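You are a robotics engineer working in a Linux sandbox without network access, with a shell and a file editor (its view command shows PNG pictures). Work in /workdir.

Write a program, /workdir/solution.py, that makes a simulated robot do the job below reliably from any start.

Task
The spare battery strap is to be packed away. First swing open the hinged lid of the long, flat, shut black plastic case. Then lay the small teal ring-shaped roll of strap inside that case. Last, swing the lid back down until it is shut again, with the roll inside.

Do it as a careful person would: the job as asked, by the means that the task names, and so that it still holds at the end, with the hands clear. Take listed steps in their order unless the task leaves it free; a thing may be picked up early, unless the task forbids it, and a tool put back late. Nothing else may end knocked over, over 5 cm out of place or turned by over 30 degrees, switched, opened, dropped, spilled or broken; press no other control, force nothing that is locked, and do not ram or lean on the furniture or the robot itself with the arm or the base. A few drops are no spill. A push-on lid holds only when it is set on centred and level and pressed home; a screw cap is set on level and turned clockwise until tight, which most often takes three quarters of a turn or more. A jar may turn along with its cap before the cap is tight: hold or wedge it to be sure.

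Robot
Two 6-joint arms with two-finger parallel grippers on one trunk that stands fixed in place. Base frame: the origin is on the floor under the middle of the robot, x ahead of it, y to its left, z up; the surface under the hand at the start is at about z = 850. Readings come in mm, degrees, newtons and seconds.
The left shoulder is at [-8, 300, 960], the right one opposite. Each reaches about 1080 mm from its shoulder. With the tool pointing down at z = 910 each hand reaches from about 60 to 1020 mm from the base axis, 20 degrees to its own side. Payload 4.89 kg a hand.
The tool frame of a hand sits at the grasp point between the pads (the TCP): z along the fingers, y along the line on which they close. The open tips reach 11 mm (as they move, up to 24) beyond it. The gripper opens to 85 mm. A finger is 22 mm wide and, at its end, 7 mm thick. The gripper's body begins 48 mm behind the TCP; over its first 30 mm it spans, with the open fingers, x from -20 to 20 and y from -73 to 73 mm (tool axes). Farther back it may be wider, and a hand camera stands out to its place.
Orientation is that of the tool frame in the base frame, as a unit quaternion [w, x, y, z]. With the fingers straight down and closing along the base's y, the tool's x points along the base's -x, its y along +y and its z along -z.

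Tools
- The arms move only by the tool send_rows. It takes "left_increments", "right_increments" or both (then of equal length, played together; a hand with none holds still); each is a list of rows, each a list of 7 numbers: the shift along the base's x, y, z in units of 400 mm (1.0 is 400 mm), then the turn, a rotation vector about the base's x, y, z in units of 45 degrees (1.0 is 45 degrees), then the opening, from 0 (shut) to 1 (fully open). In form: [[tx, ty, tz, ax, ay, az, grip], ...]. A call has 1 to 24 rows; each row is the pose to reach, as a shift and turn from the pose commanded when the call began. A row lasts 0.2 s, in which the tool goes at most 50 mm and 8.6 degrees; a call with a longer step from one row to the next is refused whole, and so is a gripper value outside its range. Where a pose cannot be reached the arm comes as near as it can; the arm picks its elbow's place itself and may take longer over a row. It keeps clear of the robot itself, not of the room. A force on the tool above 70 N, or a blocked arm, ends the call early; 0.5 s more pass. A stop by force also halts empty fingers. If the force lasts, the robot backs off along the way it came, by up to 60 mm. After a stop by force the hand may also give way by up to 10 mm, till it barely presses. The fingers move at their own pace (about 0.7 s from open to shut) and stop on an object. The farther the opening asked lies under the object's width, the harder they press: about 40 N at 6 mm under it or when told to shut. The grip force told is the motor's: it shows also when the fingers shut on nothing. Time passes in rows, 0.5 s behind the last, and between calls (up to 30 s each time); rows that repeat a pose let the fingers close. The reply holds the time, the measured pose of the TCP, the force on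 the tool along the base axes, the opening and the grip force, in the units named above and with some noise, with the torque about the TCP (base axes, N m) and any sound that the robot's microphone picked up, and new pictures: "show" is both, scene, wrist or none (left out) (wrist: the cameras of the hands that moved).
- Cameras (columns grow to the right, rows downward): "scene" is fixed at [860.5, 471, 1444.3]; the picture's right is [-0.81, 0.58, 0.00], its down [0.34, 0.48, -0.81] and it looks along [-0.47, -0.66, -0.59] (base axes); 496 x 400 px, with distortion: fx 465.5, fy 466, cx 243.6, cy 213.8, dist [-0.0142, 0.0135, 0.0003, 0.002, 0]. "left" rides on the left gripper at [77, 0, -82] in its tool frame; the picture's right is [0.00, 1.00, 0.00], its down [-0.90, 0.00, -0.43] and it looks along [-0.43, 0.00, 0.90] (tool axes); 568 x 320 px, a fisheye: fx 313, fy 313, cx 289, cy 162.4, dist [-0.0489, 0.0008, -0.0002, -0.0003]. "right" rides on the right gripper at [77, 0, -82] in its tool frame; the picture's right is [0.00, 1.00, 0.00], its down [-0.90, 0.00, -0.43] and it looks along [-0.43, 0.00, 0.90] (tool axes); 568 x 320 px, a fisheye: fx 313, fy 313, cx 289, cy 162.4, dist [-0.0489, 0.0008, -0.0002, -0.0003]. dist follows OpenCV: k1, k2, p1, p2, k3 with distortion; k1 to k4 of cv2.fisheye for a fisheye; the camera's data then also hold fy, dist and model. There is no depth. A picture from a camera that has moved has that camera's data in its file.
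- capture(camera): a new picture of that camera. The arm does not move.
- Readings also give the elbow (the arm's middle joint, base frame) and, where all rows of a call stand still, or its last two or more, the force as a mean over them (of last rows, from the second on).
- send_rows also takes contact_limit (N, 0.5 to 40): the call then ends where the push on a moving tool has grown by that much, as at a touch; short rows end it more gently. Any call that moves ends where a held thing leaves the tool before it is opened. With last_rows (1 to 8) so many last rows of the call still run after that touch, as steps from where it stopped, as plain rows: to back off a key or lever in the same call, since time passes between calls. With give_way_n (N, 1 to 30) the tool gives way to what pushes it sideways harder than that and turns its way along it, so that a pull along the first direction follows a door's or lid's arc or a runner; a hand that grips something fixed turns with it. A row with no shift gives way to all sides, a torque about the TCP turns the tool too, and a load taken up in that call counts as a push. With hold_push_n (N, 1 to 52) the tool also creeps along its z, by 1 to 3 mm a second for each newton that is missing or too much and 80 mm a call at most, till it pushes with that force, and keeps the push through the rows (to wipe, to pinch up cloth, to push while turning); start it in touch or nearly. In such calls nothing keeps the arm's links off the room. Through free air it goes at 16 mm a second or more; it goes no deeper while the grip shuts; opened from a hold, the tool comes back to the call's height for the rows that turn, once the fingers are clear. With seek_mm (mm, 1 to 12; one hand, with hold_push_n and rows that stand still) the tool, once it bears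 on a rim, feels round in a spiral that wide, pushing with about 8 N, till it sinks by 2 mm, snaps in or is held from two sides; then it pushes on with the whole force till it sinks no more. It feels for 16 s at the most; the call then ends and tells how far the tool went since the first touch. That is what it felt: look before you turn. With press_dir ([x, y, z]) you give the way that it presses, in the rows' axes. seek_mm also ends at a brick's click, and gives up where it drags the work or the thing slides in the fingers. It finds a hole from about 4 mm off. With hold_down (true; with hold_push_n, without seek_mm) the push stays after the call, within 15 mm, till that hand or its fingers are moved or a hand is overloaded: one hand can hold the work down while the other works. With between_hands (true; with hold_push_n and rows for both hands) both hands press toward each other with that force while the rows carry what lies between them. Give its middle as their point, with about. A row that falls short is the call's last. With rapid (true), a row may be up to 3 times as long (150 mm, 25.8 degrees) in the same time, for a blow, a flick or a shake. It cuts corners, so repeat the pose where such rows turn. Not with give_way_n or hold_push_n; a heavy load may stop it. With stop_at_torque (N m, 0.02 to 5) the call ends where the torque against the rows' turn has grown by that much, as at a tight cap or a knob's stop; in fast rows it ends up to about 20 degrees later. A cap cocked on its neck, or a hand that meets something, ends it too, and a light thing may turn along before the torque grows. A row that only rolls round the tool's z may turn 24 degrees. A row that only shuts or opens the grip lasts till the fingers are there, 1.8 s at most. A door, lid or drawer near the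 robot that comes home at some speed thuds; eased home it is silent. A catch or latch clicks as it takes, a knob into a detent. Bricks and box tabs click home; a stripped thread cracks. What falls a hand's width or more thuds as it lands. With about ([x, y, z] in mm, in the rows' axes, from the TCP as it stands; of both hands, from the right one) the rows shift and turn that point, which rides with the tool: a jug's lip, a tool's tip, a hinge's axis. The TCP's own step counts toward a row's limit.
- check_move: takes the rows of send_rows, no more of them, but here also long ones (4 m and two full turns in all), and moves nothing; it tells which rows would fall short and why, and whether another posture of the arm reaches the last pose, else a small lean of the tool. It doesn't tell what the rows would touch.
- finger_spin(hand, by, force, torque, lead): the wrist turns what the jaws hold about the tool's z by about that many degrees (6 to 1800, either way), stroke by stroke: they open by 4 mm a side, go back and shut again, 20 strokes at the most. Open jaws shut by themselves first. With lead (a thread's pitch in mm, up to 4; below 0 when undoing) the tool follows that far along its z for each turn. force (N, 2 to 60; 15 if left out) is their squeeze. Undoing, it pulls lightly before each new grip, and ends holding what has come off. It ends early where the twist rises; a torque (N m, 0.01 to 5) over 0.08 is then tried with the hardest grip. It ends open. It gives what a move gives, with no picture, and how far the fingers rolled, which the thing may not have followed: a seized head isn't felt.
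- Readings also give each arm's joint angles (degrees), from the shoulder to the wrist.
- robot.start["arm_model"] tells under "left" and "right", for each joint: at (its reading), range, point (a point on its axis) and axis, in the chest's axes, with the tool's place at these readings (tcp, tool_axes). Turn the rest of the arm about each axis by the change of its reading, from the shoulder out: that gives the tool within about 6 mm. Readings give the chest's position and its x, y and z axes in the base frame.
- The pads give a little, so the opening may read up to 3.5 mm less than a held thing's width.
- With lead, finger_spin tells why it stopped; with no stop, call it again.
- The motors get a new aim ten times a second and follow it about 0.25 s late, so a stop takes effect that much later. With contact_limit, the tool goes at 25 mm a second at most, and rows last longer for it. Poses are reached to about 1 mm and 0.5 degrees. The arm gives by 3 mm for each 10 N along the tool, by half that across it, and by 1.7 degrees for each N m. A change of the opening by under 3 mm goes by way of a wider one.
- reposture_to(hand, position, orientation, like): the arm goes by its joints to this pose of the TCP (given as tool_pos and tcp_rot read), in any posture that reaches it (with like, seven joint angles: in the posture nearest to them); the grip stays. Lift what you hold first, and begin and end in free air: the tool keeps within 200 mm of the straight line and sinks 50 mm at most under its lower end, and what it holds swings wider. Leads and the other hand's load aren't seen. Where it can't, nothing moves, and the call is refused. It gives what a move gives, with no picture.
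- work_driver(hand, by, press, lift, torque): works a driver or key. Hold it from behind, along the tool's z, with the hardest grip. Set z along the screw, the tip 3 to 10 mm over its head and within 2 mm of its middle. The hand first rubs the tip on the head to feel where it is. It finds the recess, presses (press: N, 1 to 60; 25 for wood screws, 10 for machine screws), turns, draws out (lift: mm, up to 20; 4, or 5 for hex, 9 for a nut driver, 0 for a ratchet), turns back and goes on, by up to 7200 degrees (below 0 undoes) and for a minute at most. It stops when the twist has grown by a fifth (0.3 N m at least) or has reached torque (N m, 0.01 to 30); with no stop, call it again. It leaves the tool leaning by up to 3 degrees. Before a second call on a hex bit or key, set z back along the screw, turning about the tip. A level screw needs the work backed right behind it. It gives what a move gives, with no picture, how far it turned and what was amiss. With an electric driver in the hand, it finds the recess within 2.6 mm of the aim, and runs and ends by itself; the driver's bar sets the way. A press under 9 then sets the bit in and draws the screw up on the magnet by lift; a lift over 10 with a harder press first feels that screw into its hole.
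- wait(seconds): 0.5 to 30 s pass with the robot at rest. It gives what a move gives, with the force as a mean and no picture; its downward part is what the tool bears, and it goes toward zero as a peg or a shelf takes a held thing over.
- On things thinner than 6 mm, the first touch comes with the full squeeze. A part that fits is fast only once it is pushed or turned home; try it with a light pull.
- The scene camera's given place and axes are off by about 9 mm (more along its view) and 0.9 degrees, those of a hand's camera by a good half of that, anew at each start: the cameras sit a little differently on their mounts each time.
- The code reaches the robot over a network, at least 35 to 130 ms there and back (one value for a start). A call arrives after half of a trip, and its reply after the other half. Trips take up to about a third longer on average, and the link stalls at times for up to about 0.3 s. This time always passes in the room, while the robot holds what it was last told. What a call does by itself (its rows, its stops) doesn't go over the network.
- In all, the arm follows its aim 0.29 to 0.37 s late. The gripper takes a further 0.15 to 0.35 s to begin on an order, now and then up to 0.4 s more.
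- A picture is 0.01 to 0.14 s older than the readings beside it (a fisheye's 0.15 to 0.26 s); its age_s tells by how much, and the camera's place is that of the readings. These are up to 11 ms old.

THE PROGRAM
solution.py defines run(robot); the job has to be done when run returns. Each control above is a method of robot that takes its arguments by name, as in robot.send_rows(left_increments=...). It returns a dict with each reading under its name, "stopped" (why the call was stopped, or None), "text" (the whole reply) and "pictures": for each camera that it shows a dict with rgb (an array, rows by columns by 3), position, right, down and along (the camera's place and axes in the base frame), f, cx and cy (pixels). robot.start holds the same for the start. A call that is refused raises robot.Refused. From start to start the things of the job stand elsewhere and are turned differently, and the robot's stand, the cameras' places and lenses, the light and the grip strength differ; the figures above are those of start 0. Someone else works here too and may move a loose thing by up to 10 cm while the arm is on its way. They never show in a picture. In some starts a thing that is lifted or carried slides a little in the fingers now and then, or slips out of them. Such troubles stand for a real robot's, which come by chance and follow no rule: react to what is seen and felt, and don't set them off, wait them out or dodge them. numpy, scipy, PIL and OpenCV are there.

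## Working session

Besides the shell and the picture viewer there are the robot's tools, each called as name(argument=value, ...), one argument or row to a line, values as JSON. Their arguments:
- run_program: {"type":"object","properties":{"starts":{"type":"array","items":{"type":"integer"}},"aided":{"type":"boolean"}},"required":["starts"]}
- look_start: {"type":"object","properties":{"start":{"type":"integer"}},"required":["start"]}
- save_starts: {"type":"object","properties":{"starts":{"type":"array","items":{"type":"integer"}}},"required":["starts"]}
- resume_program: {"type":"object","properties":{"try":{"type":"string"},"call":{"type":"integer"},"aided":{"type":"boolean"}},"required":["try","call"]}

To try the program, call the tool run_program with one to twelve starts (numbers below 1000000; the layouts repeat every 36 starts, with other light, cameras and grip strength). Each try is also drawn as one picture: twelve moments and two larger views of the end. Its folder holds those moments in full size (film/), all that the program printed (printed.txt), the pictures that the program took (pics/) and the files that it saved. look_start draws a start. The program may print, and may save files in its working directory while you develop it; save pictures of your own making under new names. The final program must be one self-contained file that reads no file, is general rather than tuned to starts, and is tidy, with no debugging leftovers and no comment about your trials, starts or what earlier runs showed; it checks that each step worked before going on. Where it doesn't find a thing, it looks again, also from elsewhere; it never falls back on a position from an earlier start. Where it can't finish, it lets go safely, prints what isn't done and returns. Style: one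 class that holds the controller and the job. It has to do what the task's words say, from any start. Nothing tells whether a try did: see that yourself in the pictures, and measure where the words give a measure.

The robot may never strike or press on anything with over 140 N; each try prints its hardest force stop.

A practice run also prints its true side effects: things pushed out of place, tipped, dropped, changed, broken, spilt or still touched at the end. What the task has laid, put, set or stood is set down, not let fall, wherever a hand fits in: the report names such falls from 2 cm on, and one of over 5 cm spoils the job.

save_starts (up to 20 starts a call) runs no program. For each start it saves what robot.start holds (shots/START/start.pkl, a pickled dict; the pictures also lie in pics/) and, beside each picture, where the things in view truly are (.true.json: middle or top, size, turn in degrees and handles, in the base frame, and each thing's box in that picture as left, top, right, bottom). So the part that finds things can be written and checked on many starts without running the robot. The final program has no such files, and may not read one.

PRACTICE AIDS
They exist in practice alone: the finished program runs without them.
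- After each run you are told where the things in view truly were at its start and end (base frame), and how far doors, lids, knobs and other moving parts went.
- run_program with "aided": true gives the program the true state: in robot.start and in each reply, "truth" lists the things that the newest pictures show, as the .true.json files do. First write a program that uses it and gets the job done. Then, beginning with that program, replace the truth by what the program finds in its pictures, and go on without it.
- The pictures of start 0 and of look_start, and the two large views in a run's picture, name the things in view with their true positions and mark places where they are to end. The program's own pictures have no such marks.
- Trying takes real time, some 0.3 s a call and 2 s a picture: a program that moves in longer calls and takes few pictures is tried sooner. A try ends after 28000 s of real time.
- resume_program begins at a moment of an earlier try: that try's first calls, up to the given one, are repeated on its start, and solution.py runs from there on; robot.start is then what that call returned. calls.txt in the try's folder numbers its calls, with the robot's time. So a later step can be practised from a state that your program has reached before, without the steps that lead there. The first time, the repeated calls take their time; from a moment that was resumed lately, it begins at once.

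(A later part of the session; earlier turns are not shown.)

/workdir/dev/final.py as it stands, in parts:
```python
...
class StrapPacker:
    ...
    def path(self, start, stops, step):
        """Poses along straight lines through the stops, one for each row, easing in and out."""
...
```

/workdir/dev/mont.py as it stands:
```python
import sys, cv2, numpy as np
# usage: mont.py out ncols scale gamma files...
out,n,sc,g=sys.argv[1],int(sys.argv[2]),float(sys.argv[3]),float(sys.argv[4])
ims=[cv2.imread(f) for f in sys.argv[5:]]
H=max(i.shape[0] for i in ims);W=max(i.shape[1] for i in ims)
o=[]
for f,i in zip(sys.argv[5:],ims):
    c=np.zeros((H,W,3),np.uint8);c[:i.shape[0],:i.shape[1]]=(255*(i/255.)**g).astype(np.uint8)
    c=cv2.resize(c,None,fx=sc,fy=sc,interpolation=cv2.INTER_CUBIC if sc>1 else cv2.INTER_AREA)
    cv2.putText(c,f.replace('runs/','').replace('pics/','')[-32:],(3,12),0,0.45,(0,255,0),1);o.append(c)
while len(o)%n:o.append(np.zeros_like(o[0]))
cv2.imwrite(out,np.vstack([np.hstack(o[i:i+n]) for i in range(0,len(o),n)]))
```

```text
truly, at the start (base frame, mm): battery case lid middle [568.0, -225.0, 888.0], turned to -0.0 degrees (shut 0.0, open 92.0); hook and loop roll middle [538.0, 23.0, 856.0], turned -119.0 degrees; battery case top [569.0, -225.0, 854.0], turned -90.0 degrees; transmitter power switch middle [707.0, -583.0, 1042.0], slid to 0.0 (shut 0.0, open 8.0); steering trim knob middle [707.0, -632.0, 1043.0], turned to -0.0 degrees (shut -90.0, open 90.0); steering wheel middle [665.0, -644.0, 1002.0], turned to 0.0 degrees (shut 0.0, open 35.0); throttle trigger middle [710.0, -591.0, 951.0], turned to -0.0 degrees (shut 0.0, open 24.0); radio transmitter middle [710.0, -618.0, 966.0], turned -90.0 degrees; pliers handle middle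 [389.0, 192.0, 858.0], turned to 0.0 degrees (shut 0.0, open 32.0); red charging lead middle [723.0, -415.0, 853.0]; black charging lead middle [726.0, -409.0, 854.0]; pliers middle [396.0, 223.0, 857.0], turned -153.0 degrees; yellow-ringed spare front wheel middle [660.0, -750.0, 867.0], turned -90.0 degrees; right body post middle [435.0, 305.0, 909.0], turned to -0.0 degrees (shut -90.0, open 90.0); hex driver middle [589.0, 167.0, 859.0], turned 1.0 degrees; charging lead plug middle [665.0, -323.0, 853.0], turned 0.0 degrees
truly, at the end (base frame, mm): battery case lid middle [574.0, -223.0, 888.0], turned to -0.0 degrees (shut 0.0, open 92.0); hook and loop roll middle [555.0, -171.0, 860.0], turned -104.0 degrees; battery case top [574.0, -223.0, 854.0], turned -90.0 degrees; battery case middle [574.0, -223.0, 867.0], turned -90.0 degrees; pliers handle middle [389.0, 192.0, 858.0], turned to 0.0 degrees (shut 0.0, open 32.0); pliers middle [396.0, 223.0, 857.0], turned -153.0 degrees; body clip middle [524.0, 313.0, 914.0], turned -144.0 degrees; left body post middle [526.0, 309.0, 909.0], turned to -0.0 degrees (shut -90.0, open 90.0); front wheel middle [378.0, 353.0, 896.0], turned -86.0 degrees; pack C connector middle [656.0, -211.0, 879.0], turned to -0.0 degrees (shut 0.0, open 40.0); battery pack middle [656.0, -197.0, 869.0], turned -90.0 degrees; hex driver middle [589.0, 167.0, 859.0], turned 1.0 degrees; charging lead plug middle [665.0, -323.0, 853.0], turned 0.0 degrees; right front battery strap middle [399.0, 440.0, 895.0], turned -90.0 degrees; left steering knuckle middle [575.0, 365.0, 896.0], turned to 0.0 degrees (shut -14.0, open 14.0); front wheel middle [581.0, 365.0, 896.0], turned 94.0 degrees
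truly, parts that move: battery case lid turns from 0 (shut) to 92 (open) degrees: -0 at the start, -0 to 89.3 on the way, -0 at the end; transmitter power switch slides from 0 (shut) to 8 (open) mm: 0 at the start, 0 to 0 on the way, 0 at the end; steering trim knob turns from -90 (shut) to 90 (open) degrees: -0 at the start, -0 to -0 on the way, -0 at the end; steering wheel turns from 0 (shut) to 35 (open) degrees: 0 at the start, 0 to 0 on the way, 0 at the end; throttle trigger turns from 0 (shut) to 24 (open) degrees: -0 at the start, -0 to -0 on the way, -0 at the end; pliers handle turns from 0 (shut) to 32 (open) degrees: 0 at the start, 0 to 0 on the way, 0 at the end; right body post turns from -90 (shut) to 90 (open) degrees: -0 at the start, -0 to -0 on the way, -0 at the end; left steering knuckle turns from -14 (shut) to 14 (open) degrees: 0 at the start, 0 to 0 on the way, 0 at the end
Done: the roll lies in the case and the lid is shut.

start 64817: the program ran to its end; ended at 141 s after 63 calls; force stops 0; side effects: none; picture: runs/022_start64817/film.png
truly, at the start (base frame, mm): battery case lid middle [569.0, -125.0, 888.0], turned to -0.0 degrees (shut 0.0, open 92.0); hook and loop roll middle [626.0, 105.0, 856.0], turned -20.0 degrees; battery case top [569.0, -125.0, 854.0], turned -90.0 degrees; transmitter power switch middle [707.0, -483.0, 1042.0], slid to 0.0 (shut 0.0, open 8.0); steering trim knob middle [707.0, -532.0, 1043.0], turned to -0.0 degrees (shut -90.0, open 90.0); throttle trigger middle [710.0, -491.0, 951.0], turned to -0.0 degrees (shut 0.0, open 24.0); steering wheel middle [665.0, -544.0, 1002.0], turned to 0.0 degrees (shut 0.0, open 35.0); hex driver middle [589.0, 267.0, 859.0], turned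 1.0 degrees; charging lead plug middle [665.0, -223.0, 853.0], turned 0.0 degrees; nylon spacer middle [623.0, 214.0, 852.0], turned -86.0 degrees; radio transmitter middle [710.0, -518.0, 966.0], turned -90.0 degrees; red charging lead middle [723.0, -315.0, 853.0]; black charging lead middle [726.0, -309.0, 854.0]; left body post middle [526.0, 409.0, 909.0], turned to -0.0 degrees (shut -90.0, open 90.0); body clip middle [524.0, 413.0, 914.0], turned -144.0 degrees; body clip middle [431.0, 404.0, 914.0], turned -65.0 degrees
truly, at the end (base frame, mm): battery case lid middle [568.0, -126.0, 888.0], turned to -0.0 degrees (shut 0.0, open 92.0); hook and loop roll middle [559.0, -76.0, 860.0], turned -5.0 degrees; battery case top [569.0, -126.0, 854.0], turned -90.0 degrees; battery case middle [569.0, -126.0, 867.0], turned -90.0 degrees; pack C connector middle [656.0, -111.0, 879.0], turned to -0.0 degrees (shut 0.0, open 40.0); pliers handle middle [389.0, 292.0, 858.0], turned to 0.0 degrees (shut 0.0, open 32.0); pliers middle [396.0, 323.0, 857.0], turned -153.0 degrees; battery pack middle [656.0, -97.0, 869.0], turned -90.0 degrees; hex driver middle [589.0, 267.0, 859.0], turned 1.0 degrees; charging lead plug middle [665.0, -223.0, 853.0], turned 0.0 degrees; left body post middle [526.0, 409.0, 909.0], turned to -0.0 degrees (shut -90.0, open 90.0); body clip middle [524.0, 413.0, 914.0], turned -144.0 degrees; pack D connector middle [756.0, -111.0, 879.0], turned to -0.0 degrees (shut 0.0, open 40.0); nylon spacer middle [623.0, 214.0, 852.0], turned -86.0 degrees; battery pack middle [756.0, -97.0, 869.0], turned -90.0 degrees; black charging lead middle [726.0, -309.0, 854.0]
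truly, parts that move: battery case lid turns from 0 (shut) to 92 (open) degrees: -0 at the start, -0 to 91.8 on the way, -0 at the end; transmitter power switch slides from 0 (shut) to 8 (open) mm: 0 at the start, 0 to 0 on the way, 0 at the end; steering trim knob turns from -90 (shut) to 90 (open) degrees: -0 at the start, -0 to -0 on the way, -0 at the end; throttle trigger turns from 0 (shut) to 24 (open) degrees: -0 at the start, -0 to -0 on the way, -0 at the end; steering wheel turns from 0 (shut) to 35 (open) degrees: 0 at the start, 0 to 0 on the way, 0 at the end; left body post turns from -90 (shut) to 90 (open) degrees: -0 at the start, -0 to -0 on the way, -0 at the end; pliers handle turns from 0 (shut) to 32 (open) degrees: 0 at the start, 0 to 0 on the way, 0 at the end; right body post turns from -90 (shut) to 90 (open) degrees: -0 at the start, -0 to -0 on the way, -0 at the end
Done: the roll lies in the case and the lid is shut.

start 68418: the program ran to its end; ended at 150 s after 67 calls; force stops 0; side effects: none; picture: runs/022_start68418/film.png
truly, at the start (base frame, mm): battery case lid middle [619.0, -225.0, 888.0], turned to -0.0 degrees (shut 0.0, open 92.0); hook and loop roll middle [771.0, 0.0, 856.0], turned 55.0 degrees; battery case top [619.0, -225.0, 854.0], turned -90.0 degrees; body clip middle [481.0, 304.0, 914.0], turned -65.0 degrees; right body post middle [485.0, 305.0, 909.0], turned to -0.0 degrees (shut -90.0, open 90.0); pliers handle middle [439.0, 192.0, 858.0], turned to 0.0 degrees (shut 0.0, open 32.0); pliers middle [446.0, 223.0, 857.0], turned -153.0 degrees; hex driver middle [639.0, 167.0, 859.0], turned 1.0 degrees; body clip middle [574.0, 313.0, 914.0], turned -144.0 degrees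; left body post middle [576.0, 309.0, 909.0], turned to -0.0 degrees (shut -90.0, open 90.0); right steering knuckle middle [434.0, 353.0, 896.0], turned to 0.0 degrees (shut -14.0, open 14.0); front wheel middle [428.0, 353.0, 896.0], turned -86.0 degrees; nylon spacer middle [673.0, 114.0, 852.0], turned -86.0 degrees; battery case middle [619.0, -225.0, 867.0], turned -90.0 degrees; left steering knuckle middle [625.0, 365.0, 896.0], turned to 0.0 degrees (shut -14.0, open 14.0); transmitter power switch middle [757.0, -583.0, 1042.0], slid to 0.0 (shut 0.0, open 8.0)
truly, at the end (base frame, mm): battery case lid middle [620.0, -223.0, 888.0], turned to -0.0 degrees (shut 0.0, open 92.0); hook and loop roll middle [604.0, -171.0, 860.0], turned 52.0 degrees; battery case top [620.0, -223.0, 854.0], turned -90.0 degrees; body clip middle [481.0, 304.0, 914.0], turned -65.0 degrees; right body post middle [485.0, 305.0, 909.0], turned to -0.0 degrees (shut -90.0, open 90.0); battery case middle [620.0, -223.0, 867.0], turned -90.0 degrees; pliers middle [446.0, 223.0, 857.0], turned -153.0 degrees; pliers handle middle [439.0, 192.0, 858.0], turned to 0.0 degrees (shut 0.0, open 32.0); front wheel middle [428.0, 353.0, 896.0], turned -86.0 degrees; pack C connector middle [706.0, -211.0, 879.0], turned to -0.0 degrees (shut 0.0, open 40.0); right steering knuckle middle [434.0, 353.0, 896.0], turned to 0.0 degrees (shut -14.0, open 14.0); battery pack middle [706.0, -197.0, 869.0], turned -90.0 degrees; body clip middle [574.0, 313.0, 914.0], turned -144.0 degrees; left body post middle [576.0, 309.0, 909.0], turned to -0.0 degrees (shut -90.0, open 90.0); charging lead plug middle [715.0, -323.0, 853.0], turned 0.0 degrees; hex driver middle [639.0, 167.0, 859.0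], turned 1.0 degrees
truly, parts that move: battery case lid turns from 0 (shut) to 92 (open) degrees: -0 at the start, -0 to 89.8 on the way, -0 at the end; right body post turns from -90 (shut) to 90 (open) degrees: -0 at the start, -0 to -0 on the way, -0 at the end; pliers handle turns from 0 (shut) to 32 (open) degrees: 0 at the start, 0 to 0 on the way, 0 at the end; left body post turns from -90 (shut) to 90 (open) degrees: -0 at the start, -0 to -0 on the way, -0 at the end; right steering knuckle turns from -14 (shut) to 14 (open) degrees: 0 at the start, 0 to 0 on the way, 0 at the end; left steering knuckle turns from -14 (shut) to 14 (open) degrees: 0 at the start, 0 to 0 on the way, 0 at the end; transmitter power switch slides from 0 (shut) to 8 (open) mm: 0 at the start, 0 to 0 on the way, 0 at the end; pack C connector turns from 0 (shut) to 40 (open) degrees: -0 at the start, -0 to -0 on the way, -0 at the end
Done: the roll lies in the case and the lid is shut.

start 72019: the program ran to its end; ended at 142 s after 68 calls; force stops 0; side effects: none; picture: runs/022_start72019/film.png
truly, at the start (base frame, mm): battery case lid middle [568.0, -225.0, 888.0], turned to -0.0 degrees (shut 0.0, open 92.0); hook and loop roll middle [557.0, 221.0, 856.0], turned -7.0 degrees; battery case top [569.0, -225.0, 854.0], turned -90.0 degrees; hex driver middle [589.0, 167.0, 859.0], turned 1.0 degrees; battery case middle [569.0, -225.0, 867.0], turned -90.0 degrees; pack C connector middle [656.0, -211.0, 879.0], turned to -0.0 degrees (shut 0.0, open 40.0); pliers handle middle [389.0, 192.0, 858.0], turned to 0.0 degrees (shut 0.0, open 32.0); charging lead plug middle [665.0, -323.0, 853.0], turned 0.0 degrees; nylon spacer middle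 [623.0, 114.0, 852.0], turned -86.0 degrees; transmitter power switch middle [707.0, -583.0, 1042.0], slid to 0.0 (shut 0.0, open 8.0); battery pack middle [656.0, -197.0, 869.0], turned -90.0 degrees; pliers middle [396.0, 223.0, 857.0], turned -153.0 degrees; body clip middle [431.0, 304.0, 914.0], turned -65.0 degrees; right body post middle [435.0, 305.0, 909.0], turned to -0.0 degrees (shut -90.0, open 90.0); left body post middle [526.0, 309.0, 909.0], turned to -0.0 degrees (shut -90.0, open 90.0); body clip middle [524.0, 313.0, 914.0], turned -144.0 degrees
truly, at the end (base frame, mm): battery case lid middle [568.0, -227.0, 888.0], turned to -0.0 degrees (shut 0.0, open 92.0); hook and loop roll middle [559.0, -177.0, 860.0], turned 36.0 degrees; battery case top [569.0, -227.0, 854.0], turned -90.0 degrees; body clip middle [431.0, 304.0, 914.0], turned -65.0 degrees; right body post middle [435.0, 305.0, 909.0], turned to -0.0 degrees (shut -90.0, open 90.0); battery case middle [569.0, -227.0, 867.0], turned -90.0 degrees; pliers handle middle [389.0, 192.0, 858.0], turned to 0.0 degrees (shut 0.0, open 32.0); pliers middle [396.0, 223.0, 857.0], turned -153.0 degrees; body clip middle [524.0, 313.0, 914.0], turned -144.0 degrees; left body post middle [526.0, 309.0, 909.0], turned to -0.0 degrees (shut -90.0, open 90.0); front wheel middle [378.0, 353.0, 896.0], turned -86.0 degrees; pack C connector middle [656.0, -211.0, 879.0], turned to -0.0 degrees (shut 0.0, open 40.0); battery pack middle [656.0, -197.0, 869.0], turned -90.0 degrees; hex driver middle [589.0, 167.0, 859.0], turned 1.0 degrees; charging lead plug middle [665.0, -323.0, 853.0], turned 0.0 degrees; left steering knuckle middle [575.0, 365.0, 896.0], turned to 0.0 degrees (shut -14.0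, open 14.0)
truly, parts that move: battery case lid turns from 0 (shut) to 92 (open) degrees: -0 at the start, -0 to 90.7 on the way, -0 at the end; pack C connector turns from 0 (shut) to 40 (open) degrees: -0 at the start, -0 to -0 on the way, -0 at the end; pliers handle turns from 0 (shut) to 32 (open) degrees: 0 at the start, 0 to 0 on the way, 0 at the end; transmitter power switch slides from 0 (shut) to 8 (open) mm: 0 at the start, 0 to 0 on the way, 0 at the end; right body post turns from -90 (shut) to 90 (open) degrees: -0 at the start, -0 to -0 on the way, -0 at the end; left body post turns from -90 (shut) to 90 (open) degrees: -0 at the start, -0 to -0 on the way, -0 at the end; right front axle turns from 0 (shut) to 360 (open) degrees: -0 at the start, -0 to -0 on the way, -0 at the end; pack D connector turns from 0 (shut) to 40 (open) degrees: -0 at the start, -0 to -0 on the way, -0 at the end
Done: the roll lies in the case and the lid is shut.

start 75620: the program ran to its end; ended at 148 s after 76 calls; force stops 0; side effects: none; picture: runs/022_start75620/film.png
truly, at the start (base frame, mm): battery case lid middle [668.0, -175.0, 888.0], turned to -0.0 degrees (shut 0.0, open 92.0); hook and loop roll middle [921.0, -14.0, 856.0], turned -18.0 degrees; battery case top [669.0, -175.0, 854.0], turned -90.0 degrees; body clip middle [531.0, 354.0, 914.0], turned -65.0 degrees; right body post middle [536.0, 355.0, 909.0], turned to -0.0 degrees (shut -90.0, open 90.0); pliers handle middle [489.0, 242.0, 858.0], turned to 0.0 degrees (shut 0.0, open 32.0); pliers middle [496.0, 273.0, 857.0], turned -153.0 degrees; hex driver middle [689.0, 217.0, 859.0], turned 1.0 degrees; left body post middle [626.0, 359.0, 909.0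], turned to -0.0 degrees (shut -90.0, open 90.0); front wheel middle [478.0, 403.0, 896.0], turned -86.0 degrees; transmitter power switch middle [807.0, -533.0, 1042.0], slid to 0.0 (shut 0.0, open 8.0); left steering knuckle middle [675.0, 415.0, 896.0], turned to 0.0 degrees (shut -14.0, open 14.0); front wheel middle [681.0, 415.0, 896.0], turned 94.0 degrees; steering trim knob middle [807.0, -582.0, 1043.0], turned to -0.0 degrees (shut -90.0, open 90.0); steering wheel middle [765.0, -594.0, 1002.0], turned to 0.0 degrees (shut 0.0, open 35.0); red battery lead middle [494.0, 479.0, 908.0]
truly, at the end (base frame, mm): battery case lid middle [671.0, -174.0, 888.0], turned to -0.0 degrees (shut 0.0, open 92.0); hook and loop roll middle [669.0, -125.0, 860.0], turned -2.0 degrees; battery case top [671.0, -174.0, 854.0], turned -90.0 degrees; battery case middle [671.0, -174.0, 867.0], turned -90.0 degrees; pack C connector middle [756.0, -161.0, 879.0], turned to -0.0 degrees (shut 0.0, open 40.0); pliers handle middle [489.0, 242.0, 858.0], turned to 0.0 degrees (shut 0.0, open 32.0); pliers middle [496.0, 273.0, 857.0], turned -153.0 degrees; battery pack middle [756.0, -147.0, 869.0], turned -90.0 degrees; front wheel middle [478.0, 403.0, 896.0], turned -86.0 degrees; charging lead plug middle [765.0, -273.0, 853.0], turned 0.0 degrees; pack D connector middle [856.0, -161.0, 879.0], turned to -0.0 degrees (shut 0.0, open 40.0); body clip middle [624.0, 363.0, 914.0], turned -144.0 degrees; left body post middle [626.0, 359.0, 909.0], turned to -0.0 degrees (shut -90.0, open 90.0); battery pack middle [856.0, -147.0, 869.0], turned -90.0 degrees; hex driver middle [689.0, 217.0, 859.0], turned 1.0 degrees; black charging lead middle [826.0, -359.0, 854.0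]
truly, parts that move: battery case lid turns from 0 (shut) to 92 (open) degrees: -0 at the start, -0 to 90.8 on the way, -0 at the end; right body post turns from -90 (shut) to 90 (open) degrees: -0 at the start, -0 to -0 on the way, -0 at the end; pliers handle turns from 0 (shut) to 32 (open) degrees: 0 at the start, 0 to 0 on the way, 0 at the end; left body post turns from -90 (shut) to 90 (open) degrees: -0 at the start, -0 to -0 on the way, -0 at the end; transmitter power switch slides from 0 (shut) to 8 (open) mm: 0 at the start, 0 to 0 on the way, 0 at the end; left steering knuckle turns from -14 (shut) to 14 (open) degrees: 0 at the start, 0 to 0 on the way, 0 at the end; steering trim knob turns from -90 (shut) to 90 (open) degrees: -0 at the start, -0 to -0 on the way, -0 at the end; steering wheel turns from 0 (shut) to 35 (open) degrees: 0 at the start, 0 to 0 on the way, 0 at the end
Done: the roll lies in the case and the lid is shut.

start 79226: the program ran to its end; ended at 148 s after 70 calls; force stops 0; side effects: none; picture: runs/022_start79226/film.png
truly, at the start (base frame, mm): battery case lid middle [669.0, -175.0, 888.0], turned to -0.0 degrees (shut 0.0, open 92.0); hook and loop roll middle [790.0, 276.0, 856.0], turned -87.0 degrees; battery case top [669.0, -175.0, 854.0], turned -90.0 degrees; transmitter power switch middle [807.0, -533.0, 1042.0], slid to 0.0 (shut 0.0, open 8.0); steering wheel middle [766.0, -594.0, 1002.0], turned to 0.0 degrees (shut 0.0, open 35.0); steering trim knob middle [807.0, -582.0, 1043.0], turned to -0.0 degrees (shut -90.0, open 90.0); battery case middle [669.0, -175.0, 867.0], turned -90.0 degrees; throttle trigger middle [810.0, -541.0, 951.0], turned to -0.0 degrees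 (shut 0.0, open 24.0); charging lead plug middle [765.0, -273.0, 853.0], turned 0.0 degrees; radio transmitter middle [810.0, -568.0, 966.0], turned -90.0 degrees; pliers handle middle [489.0, 242.0, 858.0], turned to 0.0 degrees (shut 0.0, open 32.0); pack C connector middle [756.0, -161.0, 879.0], turned to -0.0 degrees (shut 0.0, open 40.0); pliers middle [496.0, 273.0, 857.0], turned -153.0 degrees; red charging lead middle [823.0, -365.0, 853.0]; body clip middle [531.0, 354.0, 914.0], turned -65.0 degrees; battery pack middle [756.0, -147.0, 869.0], turned -90.0 degrees
truly, at the end (base frame, mm): battery case lid middle [669.0, -177.0, 888.0], turned to -0.0 degrees (shut 0.0, open 92.0); hook and loop roll middle [654.0, -128.0, 860.0], turned -43.0 degrees; battery case top [670.0, -177.0, 854.0], turned -90.0 degrees; battery case middle [670.0, -177.0, 867.0], turned -90.0 degrees; pack C connector middle [756.0, -161.0, 879.0], turned to -0.0 degrees (shut 0.0, open 40.0); pliers handle middle [489.0, 242.0, 858.0], turned to 0.0 degrees (shut 0.0, open 32.0); pliers middle [496.0, 273.0, 857.0], turned -153.0 degrees; battery pack middle [756.0, -147.0, 869.0], turned -90.0 degrees; front wheel middle [478.0, 403.0, 896.0], turned -86.0 degrees; charging lead plug middle [765.0, -273.0, 853.0], turned 0.0 degrees; pack D connector middle [856.0, -161.0, 879.0], turned to -0.0 degrees (shut 0.0, open 40.0); body clip middle [624.0, 363.0, 914.0], turned -144.0 degrees; left body post middle [626.0, 359.0, 909.0], turned to -0.0 degrees (shut -90.0, open 90.0); battery pack middle [856.0, -147.0, 869.0], turned -90.0 degrees; hex driver middle [689.0, 217.0, 859.0], turned 1.0 degrees; right front battery strap middle [499.0, 490.0, 895.0], turned -90.0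 degrees
truly, parts that move: battery case lid turns from 0 (shut) to 92 (open) degrees: -0 at the start, -0 to 90.4 on the way, -0 at the end; transmitter power switch slides from 0 (shut) to 8 (open) mm: 0 at the start, 0 to 0 on the way, 0 at the end; steering wheel turns from 0 (shut) to 35 (open) degrees: 0 at the start, 0 to 0 on the way, 0 at the end; steering trim knob turns from -90 (shut) to 90 (open) degrees: -0 at the start, -0 to -0 on the way, -0 at the end; throttle trigger turns from 0 (shut) to 24 (open) degrees: -0 at the start, -0 to -0 on the way, -0 at the end; pliers handle turns from 0 (shut) to 32 (open) degrees: 0 at the start, 0 to 0 on the way, 0 at the end; pack C connector turns from 0 (shut) to 40 (open) degrees: -0 at the start, -0 to -0 on the way, -0 at the end; right body post turns from -90 (shut) to 90 (open) degrees: -0 at the start, -0 to -0 on the way, -0 at the end
Done: the roll lies in the case and the lid is shut.
```

```bash
cd /workdir; python3 - <<'E'
import glob,re,os
for d in sorted(glob.glob('runs/02[12]_*')):
    pics=[os.path.basename(p)[4:-4] for p in sorted(glob.glob(d+'/pics/*.png')) if not os.path.basename(p).startswith('000')]
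    calls=[l.split() for l in open(d+'/calls.txt') if re.match(r'\s*\d+ ',l)]
    segs=[];t=0;i=0
    for c in calls:
        tt=float(c[1])
        if c[3]=='capture': segs.append([pics[i][0].upper(),[]]); i+=1
        elif c[3]=='send_rows' and segs: segs[-1][1].append(round(tt-t,1))
        t=tt
    seq=''.join(s[0] for s in segs)
    k=seq.index('RRRRR')
    lays=[segs[j][1] for j in range(k+5,len(segs)-1) if seq[j-1:j+2]=='LRL']
    print(d[5:],re.sub(r'^L*R+','',seq),lays)
E
cmp solution.py dev/final.py && cmp solution.py runs/022_start79226/solution.py && echo final-in-place
```

```text
021_start10802 LLLRLLRR [[5.6, 2.9, 3.5, 3.0, 1.4, 1.9, 1.3]]
021_start14403 LLLRLLLRLLLRLLRR [[4.6, 1.8, 1.5, 1.4], [3.0, 1.7, 1.5, 1.9], [3.7, 1.7, 1.5, 1.5]]
021_start18004 LLLRLLRR [[5.6, 2.4, 3.6, 2.8, 1.4, 1.9, 1.5]]
021_start21605 LLLLLLLRLLRR [[5.5, 2.3, 3.5, 2.8, 1.5, 1.9, 1.6]]
021_start25206 LLLLLRLLRR [[5.6, 2.0, 3.5, 3.0, 1.3, 1.9, 1.6]]
021_start28807 LLLRLLRR [[5.6, 3.3, 3.6, 3.0, 1.5, 2.0, 1.7]]
021_start32408 LLLRLLRR [[5.2, 3.5, 2.9, 1.3, 1.8, 1.4]]
021_start3600 LLLRLLRR [[5.3, 3.5, 3.1, 1.4, 2.0, 1.5]]
021_start36009 LLLRLLRR [[5.6, 3.1, 3.4, 1.3, 2.0, 1.5]]
021_start70 LLLRLLRR [[4.8, 3.5, 3.0, 1.3, 1.9, 1.4]]
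021_start71 LLLRLLRR [[3.5, 3.4, 2.8, 1.2, 1.8, 1.5]]
021_start7201 LLLRLLRR [[4.0, 1.7, 1.5, 1.2]]
022_start39610 LLLRLLRR [[5.6, 3.5, 3.1, 1.3, 2.0, 1.6]]
022_start43211 LLLRLLRR [[4.6, 3.6, 2.9, 1.3, 2.0, 1.4]]
022_start46812 LLLLLLLRLLRR [[5.4, 3.6, 3.0, 1.3, 1.9, 1.6]]
022_start50413 LLLLLLRLLRR [[5.5, 3.3, 3.4, 2.9, 1.3, 1.8, 1.3]]
022_start54014 LLLRLLRR [[5.5, 1.3, 3.5, 2.9, 1.3, 1.9, 1.3]]
022_start57615 LLLRLLRR [[4.2, 3.5, 3.1, 1.3, 1.9, 1.5]]
022_start61216 LLLRLLRR [[3.7, 3.4, 2.7, 1.3, 1.8, 1.5]]
022_start64817 LLLRLLRR [[4.8, 3.6, 3.0, 1.4, 2.0, 1.5]]
022_start68418 LLLRLLRR [[5.7, 1.3, 3.6, 3.0, 1.4, 1.9, 1.6]]
022_start72019 LLLRLLRR [[5.5, 1.6, 3.5, 2.7, 1.5, 1.9, 1.7]]
022_start75620 LLLRLLRR [[5.5, 3.1, 3.5, 3.0, 1.5, 1.9, 1.5]]
022_start79226 LLLRLLRR [[5.5, 2.1, 3.4, 2.9, 1.2, 1.9, 1.5]]
final-in-place
```

```bash
cd /workdir; python3 - <<'E'
import glob,re,os
for s in (21605,46812,50413,25206,70):
    d=glob.glob(f'runs/02[12]_start{s}')[0]
    pics=[os.path.basename(p)[:-4] for p in sorted(glob.glob(d+'/pics/*.png')) if not os.path.basename(p).startswith('000')]
    segs=[];t=0;i=0
    for c in [l.split() for l in open(d+'/calls.txt') if re.match(r'\s*\d+ ',l)]:
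        tt=float(c[1])
        if c[3]=='capture': segs.append([pics[i],[]]); i+=1
        elif c[3]=='send_rows' and segs: segs[-1][1].append(round(tt-t,1))
        t=tt
    seq=''.join(x[0][4].upper() for x in segs); m=re.search(r'R(LLL+)R',seq)
    print(s,segs[m.start(1):m.end(1)])
E
python3 dev/mont.py /tmp/m.png 4 0.56 0.8 $(ls runs/021_start7201/pics/*.png | tail -5 | sed '3d') $(ls runs/022_start79226/pics/*.png | tail -5 | sed '3d')
```

```text
21605 [['037_left', [2.7, 5.4, 0.9]], ['043_left', [1.5, 5.5, 1.4, 2.9, 1.2]], ['052_left', [2.1, 1.4]], ['055_left', [5.5, 1.1, 2.6]], ['060_left', [2.7, 5.3]], ['066_left', [1.6, 5.5, 1.5, 2.7, 1.3]], ['074_left', [2.1, 2.5]]]
46812 [['038_left', [2.7, 4.9]], ['043_left', [1.3, 5.6, 1.5, 2.8, 1.3]], ['052_left', [2.1, 1.5]], ['055_left', [5.2, 2.7]], ['059_left', [2.7, 4.4]], ['064_left', [1.4, 5.5, 1.6, 2.8, 1.4]], ['074_left', [1.6, 2.5]]]
50413 [['037_left', [2.6, 4.5]], ['042_left', [1.4, 5.5, 1.4, 2.8, 1.2]], ['051_left', [2.1, 1.4]], ['054_left', [1.9]], ['058_left', [1.2, 5.5, 1.4, 3.0, 1.2]], ['067_left', [1.4, 2.5]]]
25206 [['035_left', [1.4]], ['037_left', [2.8]], ['039_left', [2.7, 4.3]], ['044_left', [2.8, 5.5, 1.5, 2.7, 1.3]], ['054_left', [2.3, 2.5]]]
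70 [['038_left', [2.8, 3.5]], ['043_left', [1.4, 5.5, 1.5, 3.0, 1.3]], ['052_left', [2.1, 2.6]]]
```

View /tmp/m.png

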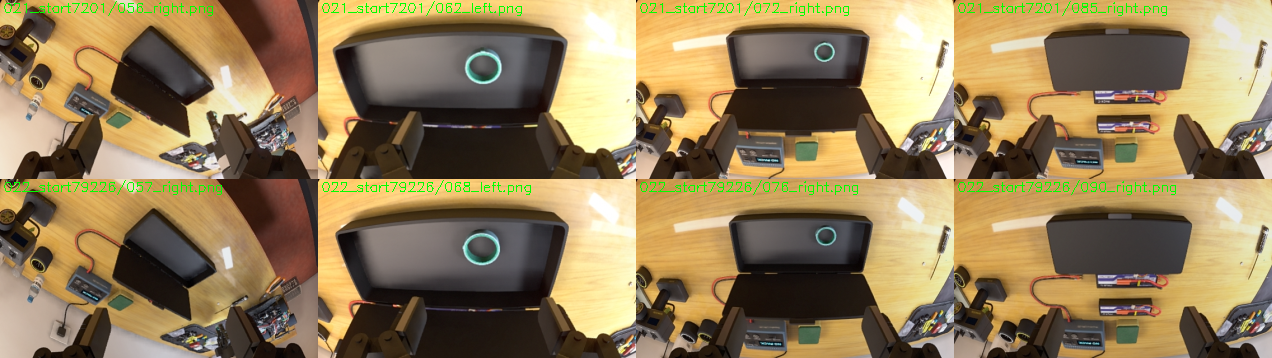

